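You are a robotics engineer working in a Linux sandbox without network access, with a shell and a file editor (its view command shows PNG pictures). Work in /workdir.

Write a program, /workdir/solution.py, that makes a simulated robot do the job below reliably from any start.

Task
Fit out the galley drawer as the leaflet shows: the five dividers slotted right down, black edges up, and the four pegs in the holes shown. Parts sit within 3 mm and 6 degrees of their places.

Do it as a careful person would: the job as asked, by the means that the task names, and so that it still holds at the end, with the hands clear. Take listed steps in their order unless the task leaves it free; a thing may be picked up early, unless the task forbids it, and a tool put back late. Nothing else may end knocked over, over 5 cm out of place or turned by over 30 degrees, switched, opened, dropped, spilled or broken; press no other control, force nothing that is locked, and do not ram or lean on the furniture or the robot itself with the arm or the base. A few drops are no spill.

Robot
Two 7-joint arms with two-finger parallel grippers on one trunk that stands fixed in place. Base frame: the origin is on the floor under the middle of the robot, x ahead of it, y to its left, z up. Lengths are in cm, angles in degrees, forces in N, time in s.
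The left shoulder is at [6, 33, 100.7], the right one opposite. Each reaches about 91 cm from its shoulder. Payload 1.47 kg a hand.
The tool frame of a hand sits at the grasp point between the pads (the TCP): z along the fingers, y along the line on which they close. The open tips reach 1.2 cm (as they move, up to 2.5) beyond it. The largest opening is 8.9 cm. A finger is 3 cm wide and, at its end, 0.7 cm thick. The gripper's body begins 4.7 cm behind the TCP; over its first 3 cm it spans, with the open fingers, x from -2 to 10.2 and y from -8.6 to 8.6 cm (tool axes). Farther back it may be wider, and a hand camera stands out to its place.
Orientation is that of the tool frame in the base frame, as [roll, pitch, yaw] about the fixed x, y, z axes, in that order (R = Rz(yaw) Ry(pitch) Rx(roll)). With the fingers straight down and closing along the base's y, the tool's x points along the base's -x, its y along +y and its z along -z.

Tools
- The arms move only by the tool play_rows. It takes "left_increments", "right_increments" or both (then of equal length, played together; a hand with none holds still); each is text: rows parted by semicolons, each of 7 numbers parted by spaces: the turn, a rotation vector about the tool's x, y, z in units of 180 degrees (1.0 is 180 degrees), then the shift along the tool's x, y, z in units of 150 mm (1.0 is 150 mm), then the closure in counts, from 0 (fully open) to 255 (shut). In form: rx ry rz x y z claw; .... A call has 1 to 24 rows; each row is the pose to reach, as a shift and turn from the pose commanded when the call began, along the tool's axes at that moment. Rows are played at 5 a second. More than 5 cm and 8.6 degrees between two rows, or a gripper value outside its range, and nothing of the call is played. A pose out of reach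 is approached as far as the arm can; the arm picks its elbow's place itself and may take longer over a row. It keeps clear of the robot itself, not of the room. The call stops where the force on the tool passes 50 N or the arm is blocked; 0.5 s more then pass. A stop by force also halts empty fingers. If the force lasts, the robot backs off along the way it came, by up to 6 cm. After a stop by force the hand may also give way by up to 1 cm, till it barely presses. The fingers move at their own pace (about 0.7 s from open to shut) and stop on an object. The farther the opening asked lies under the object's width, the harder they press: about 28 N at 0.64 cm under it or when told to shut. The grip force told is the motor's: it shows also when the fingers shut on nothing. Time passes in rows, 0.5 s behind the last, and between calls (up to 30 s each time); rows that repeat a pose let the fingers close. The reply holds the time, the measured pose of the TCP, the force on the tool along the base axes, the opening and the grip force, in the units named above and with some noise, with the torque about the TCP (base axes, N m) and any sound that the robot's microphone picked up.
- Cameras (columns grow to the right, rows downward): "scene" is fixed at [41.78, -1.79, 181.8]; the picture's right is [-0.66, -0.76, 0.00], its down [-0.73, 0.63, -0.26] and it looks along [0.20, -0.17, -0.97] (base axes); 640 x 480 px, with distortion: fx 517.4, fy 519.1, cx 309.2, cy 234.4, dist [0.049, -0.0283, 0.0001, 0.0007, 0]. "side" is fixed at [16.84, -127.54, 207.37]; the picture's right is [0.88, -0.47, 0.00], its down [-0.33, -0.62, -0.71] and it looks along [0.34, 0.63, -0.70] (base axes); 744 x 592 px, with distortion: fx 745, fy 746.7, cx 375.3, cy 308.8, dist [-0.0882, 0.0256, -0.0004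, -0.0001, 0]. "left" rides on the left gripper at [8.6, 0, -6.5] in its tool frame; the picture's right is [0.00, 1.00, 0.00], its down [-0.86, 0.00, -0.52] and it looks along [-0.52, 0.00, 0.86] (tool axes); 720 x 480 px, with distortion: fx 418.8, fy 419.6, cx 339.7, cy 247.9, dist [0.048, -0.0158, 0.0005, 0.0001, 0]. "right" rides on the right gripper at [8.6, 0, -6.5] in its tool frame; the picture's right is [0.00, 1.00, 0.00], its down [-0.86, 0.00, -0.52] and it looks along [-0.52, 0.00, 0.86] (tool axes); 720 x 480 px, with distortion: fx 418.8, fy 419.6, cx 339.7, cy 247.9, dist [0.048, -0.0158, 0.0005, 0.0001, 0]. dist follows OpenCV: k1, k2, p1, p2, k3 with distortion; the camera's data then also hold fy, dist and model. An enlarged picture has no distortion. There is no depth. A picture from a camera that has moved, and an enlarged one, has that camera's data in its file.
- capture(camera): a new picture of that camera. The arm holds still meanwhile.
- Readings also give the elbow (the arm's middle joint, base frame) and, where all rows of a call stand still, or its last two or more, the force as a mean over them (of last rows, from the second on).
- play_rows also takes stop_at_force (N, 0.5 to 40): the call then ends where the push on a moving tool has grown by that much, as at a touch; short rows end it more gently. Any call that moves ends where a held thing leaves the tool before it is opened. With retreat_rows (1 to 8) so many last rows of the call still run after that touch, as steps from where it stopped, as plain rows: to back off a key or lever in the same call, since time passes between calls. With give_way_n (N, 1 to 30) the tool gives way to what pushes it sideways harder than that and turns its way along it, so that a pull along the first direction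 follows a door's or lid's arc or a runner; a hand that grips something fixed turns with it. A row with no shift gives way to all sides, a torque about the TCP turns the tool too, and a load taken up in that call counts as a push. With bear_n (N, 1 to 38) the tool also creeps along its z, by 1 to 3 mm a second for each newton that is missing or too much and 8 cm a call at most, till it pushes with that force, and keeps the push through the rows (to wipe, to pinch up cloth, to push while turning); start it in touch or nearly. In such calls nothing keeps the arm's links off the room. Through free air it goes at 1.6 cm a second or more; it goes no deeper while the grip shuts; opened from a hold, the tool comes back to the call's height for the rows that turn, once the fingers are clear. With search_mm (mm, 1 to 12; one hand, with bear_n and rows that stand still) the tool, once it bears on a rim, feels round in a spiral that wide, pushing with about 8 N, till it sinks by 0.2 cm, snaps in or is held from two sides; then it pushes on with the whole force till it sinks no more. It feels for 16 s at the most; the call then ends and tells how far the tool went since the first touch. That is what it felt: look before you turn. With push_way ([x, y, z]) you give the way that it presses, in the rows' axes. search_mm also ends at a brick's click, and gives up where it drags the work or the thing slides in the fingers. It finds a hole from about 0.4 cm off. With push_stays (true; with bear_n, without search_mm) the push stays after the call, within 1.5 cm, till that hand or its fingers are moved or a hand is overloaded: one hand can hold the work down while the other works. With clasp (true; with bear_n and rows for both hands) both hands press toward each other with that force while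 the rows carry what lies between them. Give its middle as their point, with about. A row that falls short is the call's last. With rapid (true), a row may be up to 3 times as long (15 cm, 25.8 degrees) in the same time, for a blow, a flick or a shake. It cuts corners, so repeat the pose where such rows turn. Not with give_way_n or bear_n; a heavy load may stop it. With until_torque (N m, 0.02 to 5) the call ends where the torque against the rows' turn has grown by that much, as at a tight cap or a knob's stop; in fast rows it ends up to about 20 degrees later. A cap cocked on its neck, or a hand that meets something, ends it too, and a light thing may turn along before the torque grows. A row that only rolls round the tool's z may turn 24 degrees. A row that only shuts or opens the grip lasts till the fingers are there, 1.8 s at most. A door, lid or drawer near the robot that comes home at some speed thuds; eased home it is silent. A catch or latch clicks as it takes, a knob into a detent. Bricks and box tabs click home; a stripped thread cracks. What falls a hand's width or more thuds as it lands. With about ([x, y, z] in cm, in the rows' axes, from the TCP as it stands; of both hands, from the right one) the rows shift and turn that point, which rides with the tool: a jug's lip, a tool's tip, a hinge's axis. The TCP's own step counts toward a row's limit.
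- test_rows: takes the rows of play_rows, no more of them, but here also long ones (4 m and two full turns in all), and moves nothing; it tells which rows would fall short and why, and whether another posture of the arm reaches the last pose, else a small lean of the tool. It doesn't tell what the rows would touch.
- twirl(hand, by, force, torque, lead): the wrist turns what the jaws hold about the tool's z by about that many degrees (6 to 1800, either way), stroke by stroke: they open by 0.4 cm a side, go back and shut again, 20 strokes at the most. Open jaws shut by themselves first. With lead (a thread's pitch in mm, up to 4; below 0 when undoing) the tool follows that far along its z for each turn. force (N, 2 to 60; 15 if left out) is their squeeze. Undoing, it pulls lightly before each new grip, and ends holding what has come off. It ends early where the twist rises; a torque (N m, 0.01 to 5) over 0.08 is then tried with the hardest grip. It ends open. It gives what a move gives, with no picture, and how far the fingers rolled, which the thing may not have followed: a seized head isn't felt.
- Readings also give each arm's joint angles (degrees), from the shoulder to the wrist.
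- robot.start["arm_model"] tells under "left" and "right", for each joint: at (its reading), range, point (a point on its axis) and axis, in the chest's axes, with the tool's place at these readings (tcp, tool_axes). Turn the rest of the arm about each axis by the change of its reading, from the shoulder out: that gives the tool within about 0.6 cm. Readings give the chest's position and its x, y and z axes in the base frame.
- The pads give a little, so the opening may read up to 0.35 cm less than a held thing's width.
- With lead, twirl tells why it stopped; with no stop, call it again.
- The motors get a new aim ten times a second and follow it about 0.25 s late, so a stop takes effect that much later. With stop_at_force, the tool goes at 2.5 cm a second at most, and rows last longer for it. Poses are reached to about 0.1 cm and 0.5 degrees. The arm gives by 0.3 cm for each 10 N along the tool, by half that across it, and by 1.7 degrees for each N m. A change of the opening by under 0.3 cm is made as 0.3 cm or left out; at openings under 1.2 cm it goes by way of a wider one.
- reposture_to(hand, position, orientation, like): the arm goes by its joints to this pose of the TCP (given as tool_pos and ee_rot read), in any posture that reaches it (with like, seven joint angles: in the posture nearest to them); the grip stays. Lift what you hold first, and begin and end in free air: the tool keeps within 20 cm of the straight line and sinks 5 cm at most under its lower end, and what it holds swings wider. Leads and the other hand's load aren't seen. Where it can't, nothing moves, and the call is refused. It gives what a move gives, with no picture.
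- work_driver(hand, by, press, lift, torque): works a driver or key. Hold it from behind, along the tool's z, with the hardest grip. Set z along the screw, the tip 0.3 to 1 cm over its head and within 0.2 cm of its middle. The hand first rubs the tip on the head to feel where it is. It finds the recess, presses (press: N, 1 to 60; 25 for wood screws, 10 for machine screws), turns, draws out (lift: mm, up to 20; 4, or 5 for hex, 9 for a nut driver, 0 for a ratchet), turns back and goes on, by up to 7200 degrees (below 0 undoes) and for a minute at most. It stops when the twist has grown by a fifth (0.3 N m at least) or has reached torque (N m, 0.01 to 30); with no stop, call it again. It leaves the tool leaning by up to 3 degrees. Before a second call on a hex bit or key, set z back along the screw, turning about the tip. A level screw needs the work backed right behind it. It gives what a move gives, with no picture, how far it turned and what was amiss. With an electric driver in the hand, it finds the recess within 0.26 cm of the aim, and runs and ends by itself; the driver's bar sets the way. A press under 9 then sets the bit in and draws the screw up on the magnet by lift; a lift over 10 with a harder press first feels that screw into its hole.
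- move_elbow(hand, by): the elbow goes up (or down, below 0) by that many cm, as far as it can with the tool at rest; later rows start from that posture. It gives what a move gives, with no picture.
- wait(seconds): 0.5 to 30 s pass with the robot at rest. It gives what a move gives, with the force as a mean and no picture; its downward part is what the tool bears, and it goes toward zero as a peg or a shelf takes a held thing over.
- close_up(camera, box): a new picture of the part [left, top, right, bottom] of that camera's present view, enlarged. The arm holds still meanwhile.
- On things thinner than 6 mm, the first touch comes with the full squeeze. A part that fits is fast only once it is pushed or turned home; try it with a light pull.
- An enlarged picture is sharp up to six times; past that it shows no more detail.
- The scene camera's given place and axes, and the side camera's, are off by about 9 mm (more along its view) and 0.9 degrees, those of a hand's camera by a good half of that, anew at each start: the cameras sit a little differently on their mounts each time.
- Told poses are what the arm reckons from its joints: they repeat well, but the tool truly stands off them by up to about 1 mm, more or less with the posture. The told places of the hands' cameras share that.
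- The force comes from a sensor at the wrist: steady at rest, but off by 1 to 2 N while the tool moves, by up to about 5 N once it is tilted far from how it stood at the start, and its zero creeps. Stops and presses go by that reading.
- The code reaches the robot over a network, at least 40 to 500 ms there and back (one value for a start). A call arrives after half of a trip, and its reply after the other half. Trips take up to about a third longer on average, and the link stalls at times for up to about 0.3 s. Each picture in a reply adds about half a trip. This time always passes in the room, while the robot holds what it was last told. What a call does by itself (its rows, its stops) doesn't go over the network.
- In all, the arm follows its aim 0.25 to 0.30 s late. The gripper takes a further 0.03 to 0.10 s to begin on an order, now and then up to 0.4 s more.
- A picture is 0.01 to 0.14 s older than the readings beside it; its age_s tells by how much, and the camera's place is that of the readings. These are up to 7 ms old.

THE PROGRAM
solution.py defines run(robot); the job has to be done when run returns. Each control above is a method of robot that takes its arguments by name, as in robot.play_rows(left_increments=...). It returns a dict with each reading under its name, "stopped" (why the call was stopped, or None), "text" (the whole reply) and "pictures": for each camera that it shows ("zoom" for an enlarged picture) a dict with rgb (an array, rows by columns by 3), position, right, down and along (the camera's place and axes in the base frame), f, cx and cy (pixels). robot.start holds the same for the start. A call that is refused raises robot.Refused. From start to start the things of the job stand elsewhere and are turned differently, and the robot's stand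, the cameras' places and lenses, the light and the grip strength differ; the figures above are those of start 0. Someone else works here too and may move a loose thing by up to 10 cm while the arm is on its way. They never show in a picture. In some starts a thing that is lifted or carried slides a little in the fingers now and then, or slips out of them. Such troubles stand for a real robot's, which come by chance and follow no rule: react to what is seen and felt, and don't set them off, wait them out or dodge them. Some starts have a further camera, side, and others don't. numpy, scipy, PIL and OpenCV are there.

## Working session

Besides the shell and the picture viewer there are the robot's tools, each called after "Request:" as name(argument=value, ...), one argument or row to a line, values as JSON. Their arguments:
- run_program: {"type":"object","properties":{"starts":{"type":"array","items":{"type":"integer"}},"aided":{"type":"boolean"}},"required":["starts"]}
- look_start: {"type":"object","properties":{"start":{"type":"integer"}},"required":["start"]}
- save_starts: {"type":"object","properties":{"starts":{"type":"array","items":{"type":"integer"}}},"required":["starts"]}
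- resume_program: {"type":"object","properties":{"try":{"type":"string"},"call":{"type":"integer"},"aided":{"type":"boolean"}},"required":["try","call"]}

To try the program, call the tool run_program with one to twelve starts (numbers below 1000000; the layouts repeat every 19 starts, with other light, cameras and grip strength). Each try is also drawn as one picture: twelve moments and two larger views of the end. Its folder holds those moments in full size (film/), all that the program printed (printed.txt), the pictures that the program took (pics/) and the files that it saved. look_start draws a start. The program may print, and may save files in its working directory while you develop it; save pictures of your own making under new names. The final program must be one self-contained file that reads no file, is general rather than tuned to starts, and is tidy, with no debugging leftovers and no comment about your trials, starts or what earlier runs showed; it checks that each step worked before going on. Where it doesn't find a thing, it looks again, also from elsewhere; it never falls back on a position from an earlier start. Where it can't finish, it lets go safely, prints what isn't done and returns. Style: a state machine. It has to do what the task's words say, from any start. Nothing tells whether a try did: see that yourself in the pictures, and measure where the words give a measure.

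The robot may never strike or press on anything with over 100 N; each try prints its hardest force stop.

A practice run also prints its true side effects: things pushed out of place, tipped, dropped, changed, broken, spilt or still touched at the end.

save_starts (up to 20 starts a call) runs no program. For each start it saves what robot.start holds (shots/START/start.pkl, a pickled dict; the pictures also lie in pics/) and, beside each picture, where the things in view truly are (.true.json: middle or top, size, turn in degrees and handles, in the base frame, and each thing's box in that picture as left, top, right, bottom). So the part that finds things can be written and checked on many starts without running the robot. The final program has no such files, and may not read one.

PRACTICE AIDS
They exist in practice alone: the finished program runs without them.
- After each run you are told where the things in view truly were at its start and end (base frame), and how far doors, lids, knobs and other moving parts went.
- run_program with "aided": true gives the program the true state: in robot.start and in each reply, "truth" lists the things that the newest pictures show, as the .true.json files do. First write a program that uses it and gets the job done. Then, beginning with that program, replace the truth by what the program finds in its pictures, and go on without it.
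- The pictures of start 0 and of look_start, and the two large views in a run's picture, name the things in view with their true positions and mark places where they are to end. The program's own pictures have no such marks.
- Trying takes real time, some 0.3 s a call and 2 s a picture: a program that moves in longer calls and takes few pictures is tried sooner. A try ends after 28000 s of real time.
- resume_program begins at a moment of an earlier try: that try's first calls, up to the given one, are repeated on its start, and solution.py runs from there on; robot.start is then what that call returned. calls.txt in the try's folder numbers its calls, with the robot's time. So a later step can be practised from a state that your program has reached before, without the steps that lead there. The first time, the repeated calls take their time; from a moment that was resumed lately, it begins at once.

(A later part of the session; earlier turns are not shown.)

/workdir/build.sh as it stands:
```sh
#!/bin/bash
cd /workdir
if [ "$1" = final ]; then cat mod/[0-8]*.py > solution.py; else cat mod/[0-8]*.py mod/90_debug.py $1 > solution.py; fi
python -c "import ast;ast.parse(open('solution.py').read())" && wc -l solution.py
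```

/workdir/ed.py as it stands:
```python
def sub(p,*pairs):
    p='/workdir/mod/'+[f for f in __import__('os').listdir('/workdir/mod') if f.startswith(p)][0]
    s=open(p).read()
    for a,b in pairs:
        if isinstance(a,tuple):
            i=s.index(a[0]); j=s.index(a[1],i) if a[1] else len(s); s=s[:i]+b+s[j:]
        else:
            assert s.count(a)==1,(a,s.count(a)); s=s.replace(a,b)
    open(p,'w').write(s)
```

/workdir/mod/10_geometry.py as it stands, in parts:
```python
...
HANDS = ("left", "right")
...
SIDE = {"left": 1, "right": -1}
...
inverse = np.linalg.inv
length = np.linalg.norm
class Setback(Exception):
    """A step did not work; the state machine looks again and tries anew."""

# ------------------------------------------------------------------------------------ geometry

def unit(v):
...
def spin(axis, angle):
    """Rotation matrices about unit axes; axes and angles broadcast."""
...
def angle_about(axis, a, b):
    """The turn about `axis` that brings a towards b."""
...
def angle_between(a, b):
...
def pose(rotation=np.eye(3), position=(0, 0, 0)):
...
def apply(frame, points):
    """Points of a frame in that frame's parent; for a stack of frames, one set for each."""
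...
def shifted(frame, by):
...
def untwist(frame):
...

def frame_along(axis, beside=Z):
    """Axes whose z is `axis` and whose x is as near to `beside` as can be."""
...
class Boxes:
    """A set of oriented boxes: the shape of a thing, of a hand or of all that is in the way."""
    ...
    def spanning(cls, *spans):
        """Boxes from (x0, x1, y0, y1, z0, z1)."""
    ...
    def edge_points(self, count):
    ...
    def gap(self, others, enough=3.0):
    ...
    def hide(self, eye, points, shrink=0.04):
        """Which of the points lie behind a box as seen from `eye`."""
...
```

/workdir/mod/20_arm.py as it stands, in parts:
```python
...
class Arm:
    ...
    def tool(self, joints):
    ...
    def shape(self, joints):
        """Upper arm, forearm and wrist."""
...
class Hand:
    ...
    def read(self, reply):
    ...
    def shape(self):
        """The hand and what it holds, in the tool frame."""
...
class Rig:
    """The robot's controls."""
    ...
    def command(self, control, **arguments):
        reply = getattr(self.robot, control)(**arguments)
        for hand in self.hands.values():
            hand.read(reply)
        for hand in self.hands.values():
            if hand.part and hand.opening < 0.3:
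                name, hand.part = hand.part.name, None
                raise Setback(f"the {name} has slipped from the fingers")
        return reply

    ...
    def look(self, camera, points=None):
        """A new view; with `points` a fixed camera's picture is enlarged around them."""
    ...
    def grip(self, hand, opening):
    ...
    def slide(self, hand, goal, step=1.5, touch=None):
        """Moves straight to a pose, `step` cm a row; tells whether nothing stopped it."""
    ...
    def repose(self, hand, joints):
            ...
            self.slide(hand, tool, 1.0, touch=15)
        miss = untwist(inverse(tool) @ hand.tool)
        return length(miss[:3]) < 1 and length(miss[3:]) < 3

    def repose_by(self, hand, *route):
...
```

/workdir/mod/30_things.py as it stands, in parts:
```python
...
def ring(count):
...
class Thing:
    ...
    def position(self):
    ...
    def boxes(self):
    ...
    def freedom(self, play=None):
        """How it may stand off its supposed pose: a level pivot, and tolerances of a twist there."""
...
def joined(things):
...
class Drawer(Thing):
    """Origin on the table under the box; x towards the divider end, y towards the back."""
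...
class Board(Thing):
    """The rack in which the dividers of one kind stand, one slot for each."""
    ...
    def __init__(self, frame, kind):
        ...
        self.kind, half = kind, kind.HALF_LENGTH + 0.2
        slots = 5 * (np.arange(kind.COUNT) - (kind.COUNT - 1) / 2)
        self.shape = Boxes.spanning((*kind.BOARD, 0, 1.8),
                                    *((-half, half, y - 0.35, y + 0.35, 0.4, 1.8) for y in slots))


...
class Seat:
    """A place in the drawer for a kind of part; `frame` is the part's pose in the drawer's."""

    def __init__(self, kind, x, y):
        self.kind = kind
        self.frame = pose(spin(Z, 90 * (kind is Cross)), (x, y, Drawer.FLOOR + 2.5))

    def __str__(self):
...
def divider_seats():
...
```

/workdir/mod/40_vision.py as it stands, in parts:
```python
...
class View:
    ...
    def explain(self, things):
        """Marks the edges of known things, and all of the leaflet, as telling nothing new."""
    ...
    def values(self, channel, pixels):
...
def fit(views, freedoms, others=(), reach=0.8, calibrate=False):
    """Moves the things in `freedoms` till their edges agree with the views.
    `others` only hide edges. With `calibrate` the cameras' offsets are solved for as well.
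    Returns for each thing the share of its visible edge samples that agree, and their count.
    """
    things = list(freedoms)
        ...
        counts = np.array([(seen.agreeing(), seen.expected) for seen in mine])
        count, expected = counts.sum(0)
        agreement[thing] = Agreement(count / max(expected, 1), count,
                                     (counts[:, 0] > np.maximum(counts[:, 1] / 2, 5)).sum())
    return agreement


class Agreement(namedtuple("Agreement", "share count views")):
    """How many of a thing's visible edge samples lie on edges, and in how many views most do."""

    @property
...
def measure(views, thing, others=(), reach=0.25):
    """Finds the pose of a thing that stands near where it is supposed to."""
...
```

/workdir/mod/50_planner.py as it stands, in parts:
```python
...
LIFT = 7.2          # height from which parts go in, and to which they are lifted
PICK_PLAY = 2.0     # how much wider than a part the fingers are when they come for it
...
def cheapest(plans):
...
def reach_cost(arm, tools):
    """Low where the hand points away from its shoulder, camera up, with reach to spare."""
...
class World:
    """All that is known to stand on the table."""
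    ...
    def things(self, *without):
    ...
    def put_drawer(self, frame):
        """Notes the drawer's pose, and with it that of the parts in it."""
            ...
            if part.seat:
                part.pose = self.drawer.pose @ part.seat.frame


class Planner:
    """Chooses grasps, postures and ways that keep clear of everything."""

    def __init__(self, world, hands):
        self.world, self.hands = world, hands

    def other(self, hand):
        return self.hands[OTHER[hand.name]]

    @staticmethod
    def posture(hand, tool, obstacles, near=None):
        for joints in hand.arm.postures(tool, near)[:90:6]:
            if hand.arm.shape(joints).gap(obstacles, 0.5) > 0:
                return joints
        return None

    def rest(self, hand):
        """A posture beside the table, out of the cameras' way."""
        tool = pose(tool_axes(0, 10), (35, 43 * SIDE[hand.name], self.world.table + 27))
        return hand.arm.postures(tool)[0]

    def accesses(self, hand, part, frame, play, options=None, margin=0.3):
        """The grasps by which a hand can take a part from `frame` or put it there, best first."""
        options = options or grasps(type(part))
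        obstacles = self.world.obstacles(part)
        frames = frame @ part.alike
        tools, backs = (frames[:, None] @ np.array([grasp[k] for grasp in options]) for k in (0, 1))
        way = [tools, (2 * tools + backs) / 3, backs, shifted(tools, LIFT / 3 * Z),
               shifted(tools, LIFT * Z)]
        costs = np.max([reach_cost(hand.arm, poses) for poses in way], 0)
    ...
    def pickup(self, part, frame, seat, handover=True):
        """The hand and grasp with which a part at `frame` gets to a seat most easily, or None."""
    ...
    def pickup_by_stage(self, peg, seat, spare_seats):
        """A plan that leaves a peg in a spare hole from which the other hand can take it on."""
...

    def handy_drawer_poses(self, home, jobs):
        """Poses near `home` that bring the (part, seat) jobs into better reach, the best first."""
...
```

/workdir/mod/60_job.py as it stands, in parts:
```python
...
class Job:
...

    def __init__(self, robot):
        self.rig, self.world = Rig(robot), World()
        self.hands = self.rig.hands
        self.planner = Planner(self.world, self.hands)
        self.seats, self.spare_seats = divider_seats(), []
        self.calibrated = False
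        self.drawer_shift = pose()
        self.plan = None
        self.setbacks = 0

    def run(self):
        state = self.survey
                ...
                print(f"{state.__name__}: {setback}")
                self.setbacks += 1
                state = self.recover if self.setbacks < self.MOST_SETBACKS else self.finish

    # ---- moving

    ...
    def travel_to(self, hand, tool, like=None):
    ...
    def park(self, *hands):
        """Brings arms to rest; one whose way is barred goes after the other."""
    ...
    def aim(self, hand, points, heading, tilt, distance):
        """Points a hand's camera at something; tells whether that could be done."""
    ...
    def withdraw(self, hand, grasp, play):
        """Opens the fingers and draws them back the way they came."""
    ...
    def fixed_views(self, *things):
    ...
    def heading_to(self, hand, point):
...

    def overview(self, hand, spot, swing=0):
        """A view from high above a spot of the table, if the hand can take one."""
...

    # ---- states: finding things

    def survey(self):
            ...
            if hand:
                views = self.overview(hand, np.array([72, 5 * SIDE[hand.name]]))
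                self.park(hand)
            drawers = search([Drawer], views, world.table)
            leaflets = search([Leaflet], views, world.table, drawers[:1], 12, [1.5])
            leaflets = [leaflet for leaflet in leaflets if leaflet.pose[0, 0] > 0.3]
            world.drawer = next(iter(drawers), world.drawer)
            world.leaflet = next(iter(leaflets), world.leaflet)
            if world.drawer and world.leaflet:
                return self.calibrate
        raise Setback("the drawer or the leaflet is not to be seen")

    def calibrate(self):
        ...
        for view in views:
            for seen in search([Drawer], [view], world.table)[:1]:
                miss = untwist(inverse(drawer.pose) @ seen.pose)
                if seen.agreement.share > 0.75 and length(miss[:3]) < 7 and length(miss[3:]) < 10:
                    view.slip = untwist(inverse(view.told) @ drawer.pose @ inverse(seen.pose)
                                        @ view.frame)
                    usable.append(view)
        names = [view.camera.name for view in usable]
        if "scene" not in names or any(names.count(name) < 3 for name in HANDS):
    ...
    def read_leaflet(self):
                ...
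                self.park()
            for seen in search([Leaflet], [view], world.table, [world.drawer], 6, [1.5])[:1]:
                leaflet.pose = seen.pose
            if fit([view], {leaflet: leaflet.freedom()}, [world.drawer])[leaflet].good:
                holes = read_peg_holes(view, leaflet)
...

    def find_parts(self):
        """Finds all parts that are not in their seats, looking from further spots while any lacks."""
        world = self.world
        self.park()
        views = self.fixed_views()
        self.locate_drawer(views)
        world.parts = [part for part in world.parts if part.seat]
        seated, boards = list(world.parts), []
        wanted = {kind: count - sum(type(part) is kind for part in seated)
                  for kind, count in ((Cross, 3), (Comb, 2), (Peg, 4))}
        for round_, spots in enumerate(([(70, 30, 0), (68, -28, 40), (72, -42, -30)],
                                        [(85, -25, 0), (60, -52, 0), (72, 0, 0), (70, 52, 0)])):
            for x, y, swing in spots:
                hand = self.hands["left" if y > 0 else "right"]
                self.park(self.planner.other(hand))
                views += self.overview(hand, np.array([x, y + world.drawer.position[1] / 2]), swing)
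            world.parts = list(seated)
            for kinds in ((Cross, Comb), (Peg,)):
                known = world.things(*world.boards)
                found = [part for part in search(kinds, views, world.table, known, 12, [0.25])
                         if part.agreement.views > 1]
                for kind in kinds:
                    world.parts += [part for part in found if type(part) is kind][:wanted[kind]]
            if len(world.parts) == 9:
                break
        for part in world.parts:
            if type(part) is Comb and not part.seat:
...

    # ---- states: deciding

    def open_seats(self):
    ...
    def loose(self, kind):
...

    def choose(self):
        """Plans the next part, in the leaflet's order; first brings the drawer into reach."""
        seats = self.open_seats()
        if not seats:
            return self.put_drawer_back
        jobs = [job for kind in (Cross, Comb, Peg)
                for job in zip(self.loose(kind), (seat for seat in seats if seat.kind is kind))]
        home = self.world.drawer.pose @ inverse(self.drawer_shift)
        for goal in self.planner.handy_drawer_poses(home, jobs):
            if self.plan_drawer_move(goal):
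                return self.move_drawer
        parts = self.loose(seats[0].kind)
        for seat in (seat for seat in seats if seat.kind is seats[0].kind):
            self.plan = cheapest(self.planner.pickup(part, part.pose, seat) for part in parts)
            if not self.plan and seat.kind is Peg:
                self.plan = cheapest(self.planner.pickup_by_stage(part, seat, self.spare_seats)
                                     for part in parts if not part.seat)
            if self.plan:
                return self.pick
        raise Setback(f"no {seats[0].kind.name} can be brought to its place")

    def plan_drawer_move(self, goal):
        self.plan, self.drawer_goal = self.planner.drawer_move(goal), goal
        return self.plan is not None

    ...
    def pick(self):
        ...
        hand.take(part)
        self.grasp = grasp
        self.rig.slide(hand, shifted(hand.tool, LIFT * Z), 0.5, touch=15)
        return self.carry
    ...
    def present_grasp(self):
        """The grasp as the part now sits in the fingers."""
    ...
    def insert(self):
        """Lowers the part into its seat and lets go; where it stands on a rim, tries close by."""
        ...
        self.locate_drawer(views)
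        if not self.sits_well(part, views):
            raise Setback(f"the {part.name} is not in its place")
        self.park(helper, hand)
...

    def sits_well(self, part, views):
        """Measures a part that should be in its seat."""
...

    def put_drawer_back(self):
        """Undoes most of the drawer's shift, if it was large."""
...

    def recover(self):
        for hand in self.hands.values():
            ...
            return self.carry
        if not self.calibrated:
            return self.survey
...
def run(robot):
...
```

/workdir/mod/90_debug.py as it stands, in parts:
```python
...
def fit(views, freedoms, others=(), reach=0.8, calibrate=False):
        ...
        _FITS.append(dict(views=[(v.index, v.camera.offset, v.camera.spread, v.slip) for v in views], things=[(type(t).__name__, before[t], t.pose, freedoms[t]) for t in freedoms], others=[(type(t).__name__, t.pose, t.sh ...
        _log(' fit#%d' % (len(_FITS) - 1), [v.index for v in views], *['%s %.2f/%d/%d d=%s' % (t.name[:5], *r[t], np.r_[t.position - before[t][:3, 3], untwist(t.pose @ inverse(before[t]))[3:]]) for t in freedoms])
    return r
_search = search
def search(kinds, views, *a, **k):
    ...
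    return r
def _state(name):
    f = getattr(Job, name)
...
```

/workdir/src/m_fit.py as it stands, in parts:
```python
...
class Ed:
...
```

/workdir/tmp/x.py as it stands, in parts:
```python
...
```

```bash
cd /workdir && cp -r mod mod_bak2 && cat > tmp/ed1.py <<'E'
import sys; sys.path.insert(0,'/workdir')
from ed import sub
sub('60',
(('    def __init__(self, robot):','    def run(self):'),'''    def __init__(self, robot):
        self.rig, self.world = Rig(robot), World()
        self.hands = self.rig.hands
        self.planner = Planner(self.world, self.hands)
        self.seats, self.spare_seats = divider_seats(), []
        self.calibrated = self.checked = self.helped = False
        self.drawer_shift = pose()
        self.plan = self.grasp = self.seat_turn = self.drawer_goal = self.lost_at = None
        self.setbacks = self.setbacks_with_part = 0

'''),
(('    def overview(self','    # ---- states: finding'),'''    def overviews(self, *wishes):
        """Views from high above, each wished as (hand, x, y, swing, tilt), as far as they can be had."""
        views = []
        for name, x, y, swing, tilt in wishes:
            hand, spot = self.hands[name], np.array([x, y, self.world.table + 3])
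            self.park(self.planner.other(hand))
            if self.aim(hand, spot[None], self.heading_to(hand, spot) + swing, tilt, 39):
                views.append(self.rig.look(name))
        return views

    def views_around(self, spot):
        """Views of a spot on the table from all cameras and several sides."""
        self.park()
        corners = np.r_[spot[:2], self.world.table + 3] + 24 * ring(4) @ spin(Z, 45)
        return [self.rig.look(name, corners) for name in self.rig.fixed] + self.overviews(*(
            (name, *spot[:2], *way) for name in HANDS for way in ((-45, 10), (45, 10), (0, 35))))

    def rounds_of_views(self):
        """Views of where things are expected; then more and more, as long as they are asked for."""
        self.park()
        middle = self.world.drawer.position[1] / 2 + self.setbacks % 3 - 1
        views = self.fixed_views() + self.overviews(
            ("left", 70, middle + 30, 0, 15), ("right", 68, middle - 28, 40, 15),
            ("right", 72, middle - 42, -30, 15))
        if self.lost_at is not None:
            views += self.views_around(self.lost_at)
        if not self.open_seats() or self.lost_at is not None:
            self.park()
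            views += self.fixed_views(self.world.drawer)
        yield views
        yield self.overviews(("right", 60, -52, 0, 15), ("right", 85, -25, 0, 25),
                             ("right", 70, -5, 0, 10), ("left", 70, -5, 0, 10),
                             ("left", 85, 20, 0, 25), ("left", 65, 52, 0, 15))
        yield self.views_around(self.world.drawer.position)
        yield self.views_around(np.array([70, middle - 35]))

    def locate_drawer(self, views):
        """Fits the drawer where it was last; if it has been moved, searches for it."""
        world = self.world
        drawer, last = world.drawer, world.drawer.pose
        if fit(views, {drawer: drawer.freedom()}, world.things(), 0.25)[drawer].share < 0.7:
            drawer.pose = last
            if measure(views, drawer, world.things()).share < 0.6:
                found = search(Drawer, views, world.table, [world.leaflet])
                drawer.pose = found.pose if found else last
                if not found:
                    raise Setback("the drawer is not to be seen")
        world.put_drawer(drawer.pose)

    def check_seats(self, views, *parts):
        """Measures parts that should be in their seats; one that is seen not to be loses it."""
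        drawer = self.world.drawer
        freedoms = {part: part.freedom(Seat.PLAY) for part in parts}
        agreements = fit(views, {drawer: drawer.freedom(), **freedoms}, self.world.things(), 0.2)
        for part in parts:
            share, count, _ = agreements[part]
            if count > 12 * share and (share < 0.5 or not part.seat.holds(part, drawer)) or not share:
                part.seat, part.play = None, part.LOOSE_PLAY
        self.world.put_drawer(drawer.pose)
        return all(part.seat for part in parts)

'''),
('''                views = self.overview(hand, np.array([72, 5 * SIDE[hand.name]]))
                self.park(hand)
            drawers = search([Drawer], views, world.table)
            leaflets = search([Leaflet], views, world.table, drawers[:1], 12, [1.5])
            leaflets = [leaflet for leaflet in leaflets if leaflet.pose[0, 0] > 0.3]
            world.drawer = next(iter(drawers), world.drawer)
            world.leaflet = next(iter(leaflets), world.leaflet)
            if world.drawer and world.leaflet:
                return self.calibrate
''','''                views = self.overviews((hand.name, 72, 5 * SIDE[hand.name], 0, 15))
                self.park(hand)
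            if views:
                world.drawer = search(Drawer, views, world.table) or world.drawer
            if views and world.drawer:
                leaflet = search(Leaflet, views, world.table, [world.drawer], 12, [1.5])
                if leaflet and leaflet.pose[0, 0] > 0.3:
                    world.leaflet = leaflet
                    return self.calibrate
'''),
('''            for seen in search([Drawer], [view], world.table)[:1]:
                miss = untwist(inverse(drawer.pose) @ seen.pose)
                if seen.agreement.share > 0.75 and length(miss[:3]) < 7 and length(miss[3:]) < 10:
                    view.slip = untwist(inverse(view.told) @ drawer.pose @ inverse(seen.pose)
                                        @ view.frame)
                    usable.append(view)
''','''            seen = search(Drawer, [view], world.table)
            if seen and seen.agreement.share > 0.75 and not apart(drawer.pose, seen.pose, 7, 10):
                view.slip = untwist(inverse(view.told) @ drawer.pose @ inverse(seen.pose) @ view.frame)
                usable.append(view)
'''),
('''            for seen in search([Leaflet], [view], world.table, [world.drawer], 6, [1.5])[:1]:
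                leaflet.pose = seen.pose
''','''            leaflet.pose = (search(Leaflet, [view], world.table, [world.drawer], 6, [1.5]) or leaflet).pose
'''),
(('    def find_parts(self):','    # ---- states: deciding'),'''    def find_parts(self):
        """Checks the seated parts and finds all others, looking further while any is missing."""
        world, views, hints = self.world, [], []
        for more in self.rounds_of_views():
            views += more
            for view in views:
                view.explain([])
            self.locate_drawer(views)
            self.check_seats(views, *(part for part in world.parts if part.seat))
            hints += [part for part in world.parts if not part.seat]
            world.parts = [part for part in world.parts if part.seat]
            seats = self.open_seats()
            seated = [seat.kind(world.drawer.pose @ seat.frame, Seat.PLAY) for seat in seats]
            world.parts += find_missing(views, world.table, world.things(), hints + seated)
            for part, seat in product(world.parts, seats):
                if not part.seat and seat.holds(part, world.drawer):
                    part.seat = seat
            world.put_drawer(world.drawer.pose)
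            world.note_boards()
            if len(world.parts) == len(self.seats):
                self.lost_at = None
                break
        self.checked = True
        return self.choose

'''),
(('    def choose(self):','    def plan_drawer_move'),'''    def choose(self):
        """Plans the next part in the leaflet's order, a fallen one first, the drawer in reach."""
        seats, planner = self.open_seats(), self.planner
        if not seats:
            return self.put_drawer_back
        jobs = [job for kind in (Cross, Comb, Peg)
                for job in zip(self.loose(kind), (seat for seat in seats if seat.kind is kind))]
        home = self.world.drawer.pose @ inverse(self.drawer_shift)
        for goal in planner.handy_drawer_poses(home, jobs):
            if self.plan_drawer_move(goal):
                return self.move_drawer
        kind = seats[0].kind
        free = [part for part in self.loose(kind) if not self.world.covered(part)]
        fallen = [part for part in free if self.world.astray(part)]
        for parts, seat in product((fallen, free), (seat for seat in seats if seat.kind is kind)):
            self.plan = cheapest(planner.pickup(part, part.pose, seat) for part in parts)
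            if not self.plan and kind is Peg:
                self.plan = cheapest(planner.pickup_by_stage(part, seat, self.spare_seats)
                                     for part in parts if not part.seat)
            if self.plan:
                return self.pick
        raise Setback(f"no {kind.name} can be brought to its place")

'''),
('''        self.park(self.planner.other(hand))
        self.rig.grip(hand, grasp.width + PICK_PLAY)
        self.travel_to(hand, frame @ grasp.back, joints)
''','''        self.checked = False
        self.park(self.planner.other(hand))
        self.rig.grip(hand, grasp.width + PICK_PLAY)
        self.travel_to(hand, frame @ grasp.back, joints)
'''),
('''        self.grasp = grasp
        self.rig.slide''','''        self.grasp, self.setbacks_with_part = grasp, 0
        self.rig.slide'''),
('''        if not self.sits_well(part, views):
''','''        if not self.check_seats(views, part):
            self.lost_at = part.position
'''),
(('    def sits_well','    def put_drawer_back'),''),
('''                    return self.move_drawer
        return self.finish
''','''                    return self.move_drawer
        return self.finish if self.checked else self.find_parts
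'''),
('''                self.setbacks += 1
''','''                self.setbacks += 1
                if isinstance(setback, Slip):
                    self.lost_at = setback.spot
'''),
)
sub('10',('''# ------------------------------------------------------------------------------------ geometry
''','''class Slip(Setback):
    """A part has left the fingers near `spot`."""

    def __init__(self, part, spot):
        super().__init__(f"the {part.name} has slipped from the fingers")
        self.spot = spot


# ------------------------------------------------------------------------------------ geometry
'''),
('''def frame_along(''','''def apart(a, b, shift, turn):
    """Whether two poses differ by more than this."""
    between = untwist(inverse(a) @ b)
    return length(between[:3]) > shift or length(between[3:]) > turn


def frame_along('''))
sub('20',('''        reply = getattr(self.robot, control)(**arguments)
        for hand in self.hands.values():
            hand.read(reply)
        for hand in self.hands.values():
            if hand.part and hand.opening < 0.3:
                name, hand.part = hand.part.name, None
                raise Setback(f"the {name} has slipped from the fingers")
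''','''        held = {hand: hand.part.position for hand in self.hands.values() if hand.part}
        reply = getattr(self.robot, control)(**arguments)
        for hand in self.hands.values():
            hand.read(reply)
        for hand, last in held.items():
            if hand.opening < 0.3:
                part, hand.part = hand.part, None
                part.pose = shifted(part.pose, -100 * Z)
                raise Slip(part, (last + part.position) / 2)
'''),
('''        miss = untwist(inverse(tool) @ hand.tool)
        return length(miss[:3]) < 1 and length(miss[3:]) < 3
''','''        return not apart(tool, hand.tool, 1, 3)
'''))
sub('30',('''    def __init__(self, kind, x, y):
        self.kind = kind
        self.frame = pose(spin(Z, 90 * (kind is Cross)), (x, y, Drawer.FLOOR + 2.5))
''','''    PLAY = (0.15, 0.15, 0.4, 1, 1, 0.4)

    def __init__(self, kind, x, y):
        self.kind = kind
        self.frame = pose(spin(Z, 90 * (kind is Cross)), (x, y, Drawer.FLOOR + 2.5))

    def holds(self, part, drawer):
        goals = drawer.pose @ self.frame @ self.kind.alike
        return type(part) is self.kind and not all(
            apart(goal, part.pose, 0.25, 9 if self.kind is Peg else 2.5) for goal in goals)
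'''))
sub('50',('''                part.pose = self.drawer.pose @ part.seat.frame

''','''                part.pose = self.drawer.pose @ part.seat.frame

    def racked(self, part):
        return part.upright and abs(part.position[2] - self.table - 2.9) < 0.25

    def astray(self, part):
        """Whether a part is neither in its board nor on the table, clear of the drawer."""
        if isinstance(part, Divider):
            return not self.racked(part)
        return part.position[2] > self.table + 4.8 or part.boxes().gap(self.drawer.boxes()) < 0.5

    def covered(self, part):
        """Whether another loose part lies on this one."""
        others = joined(other for other in self.parts if other is not part and not other.seat)
        return others.hide(part.position + 1000 * Z, part.boxes().edge_points(40) + 0.3 * Z, 0.1).any()

    def note_boards(self):
        """Works out from the dividers that stand in them where the boards are."""
        for kind in (Cross, Comb):
            group = [part for part in self.parts if type(part) is kind and self.racked(part)]
            old = [board for board in self.boards if board.kind is kind]
            if len(group) < (1 if old else kind.COUNT):
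                continue
            axes = spin(Z, angle_about(Z, X, group[0].pose[:3, 0]))
            foot = np.r_[group[0].position[:2], self.table]
            boards = [Board(pose(axes, foot - y * axes[:, 1]), kind) for y in Board.slots(kind)]
            boards = [board for board in boards if all(map(board.holds, group))]
            if boards:
                new = min(boards, key=lambda board: length(board.position - (old or boards)[0].position))
                self.boards = [board for board in self.boards if board.kind is not kind] + [new]

'''))
sub('30',('''        slots = 5 * (np.arange(kind.COUNT) - (kind.COUNT - 1) / 2)
        self.shape = Boxes.spanning((*kind.BOARD, 0, 1.8),
                                    *((-half, half, y - 0.35, y + 0.35, 0.4, 1.8) for y in slots))
''','''        self.shape = Boxes.spanning((*kind.BOARD, 0, 1.8), *(
            (-half, half, y - 0.35, y + 0.35, 0.4, 1.8) for y in self.slots(kind)))

    @staticmethod
    def slots(kind):
        return 5 * (np.arange(kind.COUNT) - (kind.COUNT - 1) / 2)

    def holds(self, divider):
        x, y, _ = apply(inverse(self.pose), divider.position)
        return abs(x) < 1.5 and abs(y - self.slots(self.kind)).min() < 0.7
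'''))
sub('90',(('_search = search','def _state'),'''def _quiet(f, show):
    def g(*a, **k):
        _QUIET[0] += 1; t0 = _tm.process_time()
        try: r = f(*a, **k)
        finally: _QUIET[0] -= 1
        show(r, _tm.process_time() - t0, *a); return r
    return g
def _desc(t): return '%s%s t%.0f %.2f/%d/%d' % (t.name[:3], t.position.round(1), angle_between(t.pose[:3, 2], Z), *t.agreement)
search = _quiet(search, lambda r, t, kind, views, *a: _log(' search', [v.index for v in views], r and _desc(r)))
def _showfm(r, t, views, table, known, hints):
    pk = lambda ts: [(type(t).__name__, t.pose, t.shape.frames, t.shape.halves, t.play) for t in ts]
    _FITS.append(dict(views=[(v.index, v.camera.offset, v.camera.spread, v.slip) for v in views], table=table, known=pk(known), hints=pk(hints), found=pk(r)))
    _log(' missing#%d %.0fs' % (len(_FITS) - 1, t), [v.index for v in views], *map(_desc, r))
find_missing = _quiet(find_missing, _showfm)
'''))
E
python tmp/ed1.py && ./build.sh tmp/x.py
```

```text
2132 solution.py
```

```bash
cd /workdir && cat > tmp/ed2.py <<'E'
import sys; sys.path.insert(0,'/workdir')
from ed import sub
sub('10',('        self.spot = spot\n','        self.part, self.spot = part, spot\n'))
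sub('20',("                part.pose = shifted(part.pose, -100 * Z)\n",""))
sub('40',('''        count, expected = counts.sum(0)
        agreement[thing] = Agreement(count / max(expected, 1), count,
                                     (counts[:, 0] > np.maximum(counts[:, 1] / 2, 5)).sum())
''','''        agreement[thing] = Agreement(*counts.sum(0),
                                     (counts[:, 0] > np.maximum(counts[:, 1] / 2, 5)).sum())
'''),
('''class Agreement(namedtuple("Agreement", "share count views")):
    """How many of a thing's visible edge samples lie on edges, and in how many views most do."""
''','''class Agreement(namedtuple("Agreement", "count expected views")):
    """How many of a thing's visible edge samples lie on edges, and in how many views most do."""

    @property
    def share(self):
        return self.count / max(self.expected, 1)
'''),
("    Returns for each thing the share of its visible edge samples that agree, and their count.\n","    Returns each thing's agreement with the views.\n"))
sub('60',('''            share, count, _ = agreements[part]
            if count > 12 * share and (share < 0.5 or not part.seat.holds(part, drawer)) or not share:
''','''            seen = agreements[part]
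            if seen.expected >= 12 and not (seen.share > 0.5 and part.seat.holds(part, drawer)):
'''),
('''                    self.lost_at = setback.spot
''','''                    self.lost_at = setback.spot
                    self.world.parts.remove(setback.part)
'''),
(('    def recover(self):','        if not self.calibrated'),'''    def set_down(self):
        """Puts the held part on a free spot of the table."""
        hand = self.holder
        part, grasp = hand.part, self.present_grasp()
        self.park(self.planner.other(hand))
        access = self.planner.resting_place(hand, part, grasp)
        if access:
            self.travel_to(hand, shifted(access.frame @ grasp.tool, LIFT * Z), access.joints)
        self.let_go(hand)
        return self.find_parts

    def let_go(self, hand):
        """Lowers the held part till it touches something, and leaves it there."""
        part, grasp = hand.part, self.present_grasp()
        height = part.boxes().corners()[..., 2].min() - self.world.table
        self.rig.slide(hand, shifted(hand.tool, -(height + 0.3) * Z), 0.3, touch=5)
        self.lost_at, part.play = part.position, part.LOOSE_PLAY
        self.withdraw(hand, grasp, PICK_PLAY)

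    def recover(self):
        """Raises the hands; then goes on with the held part, or looks at everything anew."""
        for hand in self.hands.values():
            rise = self.world.table + (14 if hand.part else 19) - hand.tool[2, 3]
            if hand.tool[0, 3] > 45 and rise > 0:
                inward = unit((hand.arm.shoulder - hand.tool[:3, 3]) * (1, 1, 0))
                self.rig.slide(hand, shifted(hand.tool, min(rise, LIFT) * Z), 0.5, touch=10)
                if not hand.part and rise > LIFT:
                    self.rig.slide(hand, shifted(hand.tool, (rise - LIFT) * (Z + inward)), touch=10)
        if self.holder:
            self.setbacks_with_part += 1
            return self.carry if self.setbacks_with_part < 3 else self.set_down
'''),
('''        try:
            self.park()
        except Setback as setback:
            print(setback)
''','''        """Lets go of anything still held, clears the hands and tells what is not done."""
        for step in [self.set_down, lambda: self.holder and self.let_go(self.holder)] * bool(self.holder) + [self.park]:
            try:
                step()
            except Setback as setback:
                print(f"finish: {setback}")
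'''))
sub('50',('''    def handy_drawer_poses(''','''    def resting_place(self, hand, part, grasp):
        """An access by which a held part can be left on the table, well clear of things, or None."""
        turns = (spin(Z, np.arange(0, 360, 45))[:, None] @ spin(X, [0, 90, 180, 270])).reshape(-1, 3, 3)
        heights = self.world.table - apply(pose(turns), part.shape.corners().reshape(-1, 3))[..., 2].min(1)
        frames = np.array([pose(turn, (x, y, z)) for (turn, z), x, y in product(
            zip(turns, heights), range(60, 76, 3), range(-54, 55, 4))])
        gaps = part.shape.gaps(joined(self.world.things(part)), frames, 6.0)
        costs = np.where(gaps > 1.5, reach_cost(hand.arm, frames @ grasp.tool) - gaps / 2, np.inf)
        for frame in frames[np.argsort(costs)[:min(60, np.isfinite(costs).sum())]]:
            for access in self.accesses(hand, part, frame, PICK_PLAY, [grasp], 0.1):
                return access
        return None

    def handy_drawer_poses('''))
sub('90',("'%s%s t%.0f %.2f/%d/%d' % (t.name[:3], t.position.round(1), angle_between(t.pose[:3, 2], Z), *t.agreement)","'%s%s t%.0f %d/%d/%d' % (t.name[:3], t.position.round(1), angle_between(t.pose[:3, 2], Z), *t.agreement)"),
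("'%s %.2f/%d/%d d=%s'","'%s %d/%d/%d d=%s'"))
E
python tmp/ed2.py && sed -i 's/%.2f\/%d\/%d/%d\/%d\/%d/' tmp/f1.py && ./build.sh tmp/x.py
```

```text
2175 solution.py
```

Request:
run_program(
  starts=[0,4,7,10],
)

```text
start 0: the program ran to its end; ended at 753 s after 448 calls; force stops 0; side effects: none; picture: runs/014_start0/film.png
truly, at the start (base frame, cm): galley drawer middle [70.3, -9.8, 77.9], turned -91.0 degrees; cross divider middle [74.7, 25.1, 76.9], turned 0.0 degrees; cross divider middle [74.6, 20.1, 76.9], turned 0.0 degrees; cross divider middle [74.6, 15.1, 76.9], turned 0.0 degrees; comb divider middle [72.0, -33.0, 76.9], turned 0.0 degrees; comb divider middle [72.0, -38.0, 76.9], turned 0.0 degrees; bowl peg middle [62.9, -52.7, 77.5], turned 5.0 degrees; bowl peg middle [73.6, -49.2, 77.5], turned -3.0 degrees; bowl peg middle [74.9, -54.4, 77.5], turned 72.0 degrees; bowl peg middle [89.7, -42.7, 77.5], turned 134.0 degrees; parts board middle [74.6, 20.1, 74.9], turned -90.0 degrees
truly, at the end (base frame, cm): galley drawer middle [70.3, -9.8, 77.9], turned -91.0 degrees; cross divider middle [71.5, -7.9, 78.1], turned -1.0 degrees; cross divider middle [71.3, -13.8, 78.1], turned -2.0 degrees; cross divider middle [71.1, -19.8, 78.1], turned 178.0 degrees; comb divider middle [74.9, -16.3, 78.1], turned -92.0 degrees; comb divider middle [67.7, -16.2, 78.1], turned -92.0 degrees; bowl peg middle [75.7, 3.5, 78.1], turned 107.0 degrees; bowl peg middle [75.5, -3.4, 78.1], turned 101.0 degrees; bowl peg middle [67.7, 3.8, 78.1], turned 173.0 degrees; bowl peg middle [67.6, -3.3, 78.1], turned -152.0 degrees
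END t=753 cpu=72 setbacks=0 open=0

start 4: the program ran to its end; ended at 966 s after 533 calls; force stops 0; side effects: none; picture: runs/014_start4/film.png
truly, at the start (base frame, cm): galley drawer middle [68.6, 6.2, 77.9], turned -84.0 degrees; cross divider middle [74.4, 40.7, 76.9], turned -3.0 degrees; cross divider middle [74.1, 35.7, 76.9], turned -3.0 degrees; cross divider middle [73.9, 30.7, 76.9], turned -3.0 degrees; comb divider middle [72.0, -18.0, 76.9], turned 0.0 degrees; comb divider middle [72.0, -23.0, 76.9], turned 0.0 degrees; bowl peg middle [69.4, -43.1, 77.5], turned 146.0 degrees; bowl peg middle [55.8, -24.0, 77.5], turned -137.0 degrees; bowl peg middle [88.9, -27.2, 77.5], turned 24.0 degrees; bowl peg middle [80.6, -39.8, 77.5], turned -65.0 degrees; parts board middle [72.0, -23.5, 74.9], turned -90.0 degrees
truly, at the end (base frame, cm): galley drawer middle [60.9, 4.4, 77.9], turned -84.0 degrees; cross divider middle [61.8, 6.5, 78.1], turned 6.0 degrees; cross divider middle [62.4, 0.5, 78.1], turned 6.0 degrees; cross divider middle [63.0, -5.5, 78.1], turned 6.0 degrees; comb divider middle [59.1, -2.2, 78.1], turned -84.0 degrees; comb divider middle [66.2, -1.5, 78.1], turned -84.0 degrees; bowl peg middle [65.3, 11.4, 78.1], turned -113.0 degrees; bowl peg middle [64.6, 18.3, 78.1], turned -56.0 degrees; bowl peg middle [56.6, 17.5, 78.1], turned 121.0 degrees; bowl peg middle [78.4, -20.5, 76.8], turned 5.0 degrees
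677s carry: the peg has slipped from the fingers
894s choose: no peg can be brought to its place
918s choose: no peg can be brought to its place
953s choose: no peg can be brought to its place
END t=966 cpu=113 setbacks=4 open=1

start 7: the program ran to its end; ended at 849 s after 521 calls; force stops 0; side effects: none; picture: runs/014_start7/film.png
truly, at the start (base frame, cm): galley drawer middle [67.9, 11.0, 77.9], turned -88.0 degrees; cross divider middle [75.9, 48.5, 76.9], turned -28.0 degrees; cross divider middle [73.6, 44.1, 76.9], turned -28.0 degrees; cross divider middle [71.2, 39.7, 76.9], turned -28.0 degrees; comb divider middle [72.0, -13.0, 76.9], turned 0.0 degrees; comb divider middle [72.0, -18.0, 76.9], turned 0.0 degrees; bowl peg middle [57.5, -25.0, 77.5], turned 13.0 degrees; bowl peg middle [66.9, -31.4, 77.5], turned -54.0 degrees; bowl peg middle [83.3, -34.8, 77.5], turned 134.0 degrees; bowl peg middle [79.3, -29.0, 77.5], turned 4.0 degrees
truly, at the end (base frame, cm): galley drawer middle [60.7, 9.2, 77.9], turned -87.0 degrees; cross divider middle [61.7, 11.2, 78.1], turned 3.0 degrees; cross divider middle [61.8, 5.2, 78.1], turned 3.0 degrees; cross divider middle [62.1, -0.8, 78.1], turned 3.0 degrees; comb divider middle [72.2, -9.9, 75.8], turned 3.0 degrees; comb divider middle [61.3, 34.1, 76.5], turned 180.0 degrees; bowl peg middle [57.5, -25.0, 77.5], turned 13.0 degrees; bowl peg middle [66.9, -31.4, 77.5], turned -54.0 degrees; bowl peg middle [83.3, -34.8, 77.5], turned 134.0 degrees; bowl peg middle [79.3, -29.0, 77.5], turned 4.0 degrees
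438s pick: the comb divider has slipped from the fingers
518s choose: no comb divider can be brought to its place
567s choose: no comb divider can be brought to its place
824s hand_over: there is no way to pass the comb divider over
END t=849 cpu=152 setbacks=4 open=6

start 10: the program ran to its end; ended at 759 s after 507 calls; force stops 0; side effects: none; picture: runs/014_start10/film.png
truly, at the start (base frame, cm): galley drawer middle [73.6, -5.2, 77.9], turned -7.0 degrees; cross divider middle [68.0, 27.8, 76.9], turned 0.0 degrees; cross divider middle [68.0, 22.8, 76.9], turned 0.0 degrees; cross divider middle [67.9, 17.8, 76.9], turned 0.0 degrees; comb divider middle [73.6, -27.6, 76.9], turned -7.0 degrees; comb divider middle [73.0, -32.5, 76.9], turned -7.0 degrees; bowl peg middle [61.6, -47.4, 77.5], turned 81.0 degrees; bowl peg middle [68.9, -53.5, 77.5], turned -21.0 degrees; bowl peg middle [75.0, -50.3, 77.5], turned 21.0 degrees; bowl peg middle [92.1, -43.3, 77.5], turned -148.0 degrees
truly, at the end (base frame, cm): galley drawer middle [72.2, -5.4, 77.9], turned -7.0 degrees; cross divider middle [70.3, -4.1, 78.1], turned -97.0 degrees; cross divider middle [76.2, -4.8, 78.1], turned -97.0 degrees; cross divider middle [82.2, -5.5, 78.1], turned 83.0 degrees; comb divider middle [79.0, -1.5, 78.1], turned -7.0 degrees; comb divider middle [78.2, -8.7, 78.1], turned -7.0 degrees; bowl peg middle [59.3, 1.2, 78.1], turned 90.0 degrees; bowl peg middle [66.3, 0.3, 78.1], turned -13.0 degrees; bowl peg middle [58.5, -6.8, 78.1], turned 30.0 degrees; bowl peg middle [65.4, -7.6, 78.1], turned -155.0 degrees
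END t=759 cpu=76 setbacks=0 open=0
```

```bash
cd /workdir && grep -E "STATE|missing|!!|SLIP" runs/014_start4/log.txt | tail -22 | cut -c1-260; echo; grep -E "STATE|missing|!!|SLIP" runs/014_start7/log.txt | sed -n '3,8p;22,60p' | cut -c1-330
```

```text
 676.8 !! carry: the peg has slipped from the fingers
 676.8 STATE recover
 680.7 STATE find_parts
 760.2  missing#49 14s [116, 117, 118, 119, 120, 121, 122, 123, 124, 125, 126, 127, 128, 129, 130] peg[ 89.  -27.2  77.4] t0 717/770/12 peg[ 78.3 -20.4  76.9] t90 634/674/14
 760.2 STATE choose
 760.2 STATE pick right peg at (-13.5, -4) in the drawer cost 2.2 tool [-1.08  0.    3.31] [ 0.77 -0.   -0.64]
 800.9 STATE carry
 808.5 STATE insert
 894.2 STATE choose
 894.2 !! choose: no peg can be brought to its place
 894.2 STATE recover
 894.2 STATE find_parts
 918.5  missing#69 5s [166, 167, 168, 169, 170] peg[ 78.3 -20.5  76.8] t90 177/190/4
 918.5 STATE choose
 918.5 !! choose: no peg can be brought to its place
 918.5 STATE recover
 918.5 STATE find_parts
 953.1  missing#72 5s [171, 172, 173, 174, 175] peg[ 78.3 -20.5  76.7] t90 178/187/4
 953.1 STATE choose
 953.1 !! choose: no peg can be brought to its place
 953.1 STATE finish
 966.3 !! Not done: peg at (-6.5, -4) in the drawer

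  73.6 STATE read_leaflet
  73.6 STATE find_parts
 120.6  missing#4 10s [18, 19, 20, 21, 22] com[ 72.  -13.   76.8] t1 249/263/4 com[ 72.  -18.   76.8] t1 247/273/4 cro[71.1 39.7 76.8] t0 230/248/3 cro[73.5 44.1 76.8] t0 227/248/3 cro[75.9 48.5 76.8] t0 211/248/3 peg[ 83.4 -34.9  77.1] t0 240/252/4 peg[ 79.3 -29.   77.4] t0 226/251/4 peg[ 57.5 -25.1  77.4] t0 188/213/4 peg[ 66.
 120.6 STATE choose
 120.6 STATE move_drawer left None cost 2.7 tool [  5.   -12.15   6.49] [ 0. -0. -1.]
 164.9 STATE choose
 358.2 STATE choose
 358.2 STATE pick right comb divider at (6.38, 3.6) in the drawer cost 4.2 tool [0.   0.   2.68] [ 0. -0. -1.]
 377.8 STATE carry
 383.4 STATE insert
 422.5 STATE choose
 422.5 STATE pick right comb divider at (6.38, -3.6) in the drawer cost 3.9 tool [0.   0.   2.68] [ 0. -0. -1.]
 437.7    SLIP in play_rows ('left', array([ 35.,  43., 101.]), array([ 0.17, -0.  , -0.98])) ('right', array([ 72.1, -13.1,  85.4]), array([-0.  , -0.02, -1.  ]))
 437.7 !! pick: the comb divider has slipped from the fingers
 437.7 STATE recover
 445.4 STATE find_parts
 517.6  missing#32 58s [79, 80, 81, 82, 83, 84, 85, 86, 87, 88, 89, 90, 91, 92, 93] peg[ 79.4 -29.1  77.2] t0 667/741/12 peg[ 83.4 -34.9  77.1] t0 608/659/11 peg[ 57.5 -25.2  77.2] t0 589/640/12 peg[ 66.9 -31.4  77.5] t0 567/703/12 com[72.1 -9.8 75.8] t114 603/788/14
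 517.6 STATE choose
 517.6 !! choose: no comb divider can be brought to its place
 517.6 STATE recover
 517.6 STATE find_parts
 567.4  missing#35 9s [94, 95, 96, 97, 98] com[72.1 -9.7 75.9] t114 156/196/4 peg[ 83.4 -34.9  77.2] t1 239/252/4 peg[ 79.4 -29.   77.3] t1 214/238/4 peg[ 57.6 -25.1  77.4] t0 196/223/4 peg[ 66.9 -31.3  78. ] t0 195/251/4
 567.4 STATE choose
 567.4 !! choose: no comb divider can be brought to its place
 567.4 STATE recover
 567.4 STATE find_parts
 601.3  missing#38 9s [99, 100, 101, 102, 103] com[72.1 -9.7 75.9] t114 141/175/4 com[65.2  3.  77.9] t3 87/108/4 peg[ 83.4 -34.8  77.3] t1 238/252/4 peg[ 79.4 -29.   77.4] t0 211/238/4 peg[ 57.5 -25.1  77.3] t0 147/166/4 peg[ 66.9 -31.3  77.9] t0 187/251/4
 601.3 STATE choose
 601.3 STATE pick left comb divider at (6.38, 3.6) in the drawer cost 4.0 tool [0.   0.   2.68] [ 0. -0. -1.]
 635.8 STATE carry
 644.8 STATE insert
 651.3 STATE carry
 658.5 STATE insert
 727.1 STATE carry
 733.9 STATE insert
 741.0 STATE carry
 748.3 STATE insert
 754.9 STATE carry
 761.7 STATE insert
 768.8 STATE carry
 776.2 STATE insert
 808.7 STATE carry
 816.2 STATE insert
 823.5 STATE carry
 823.5 STATE hand_over
```

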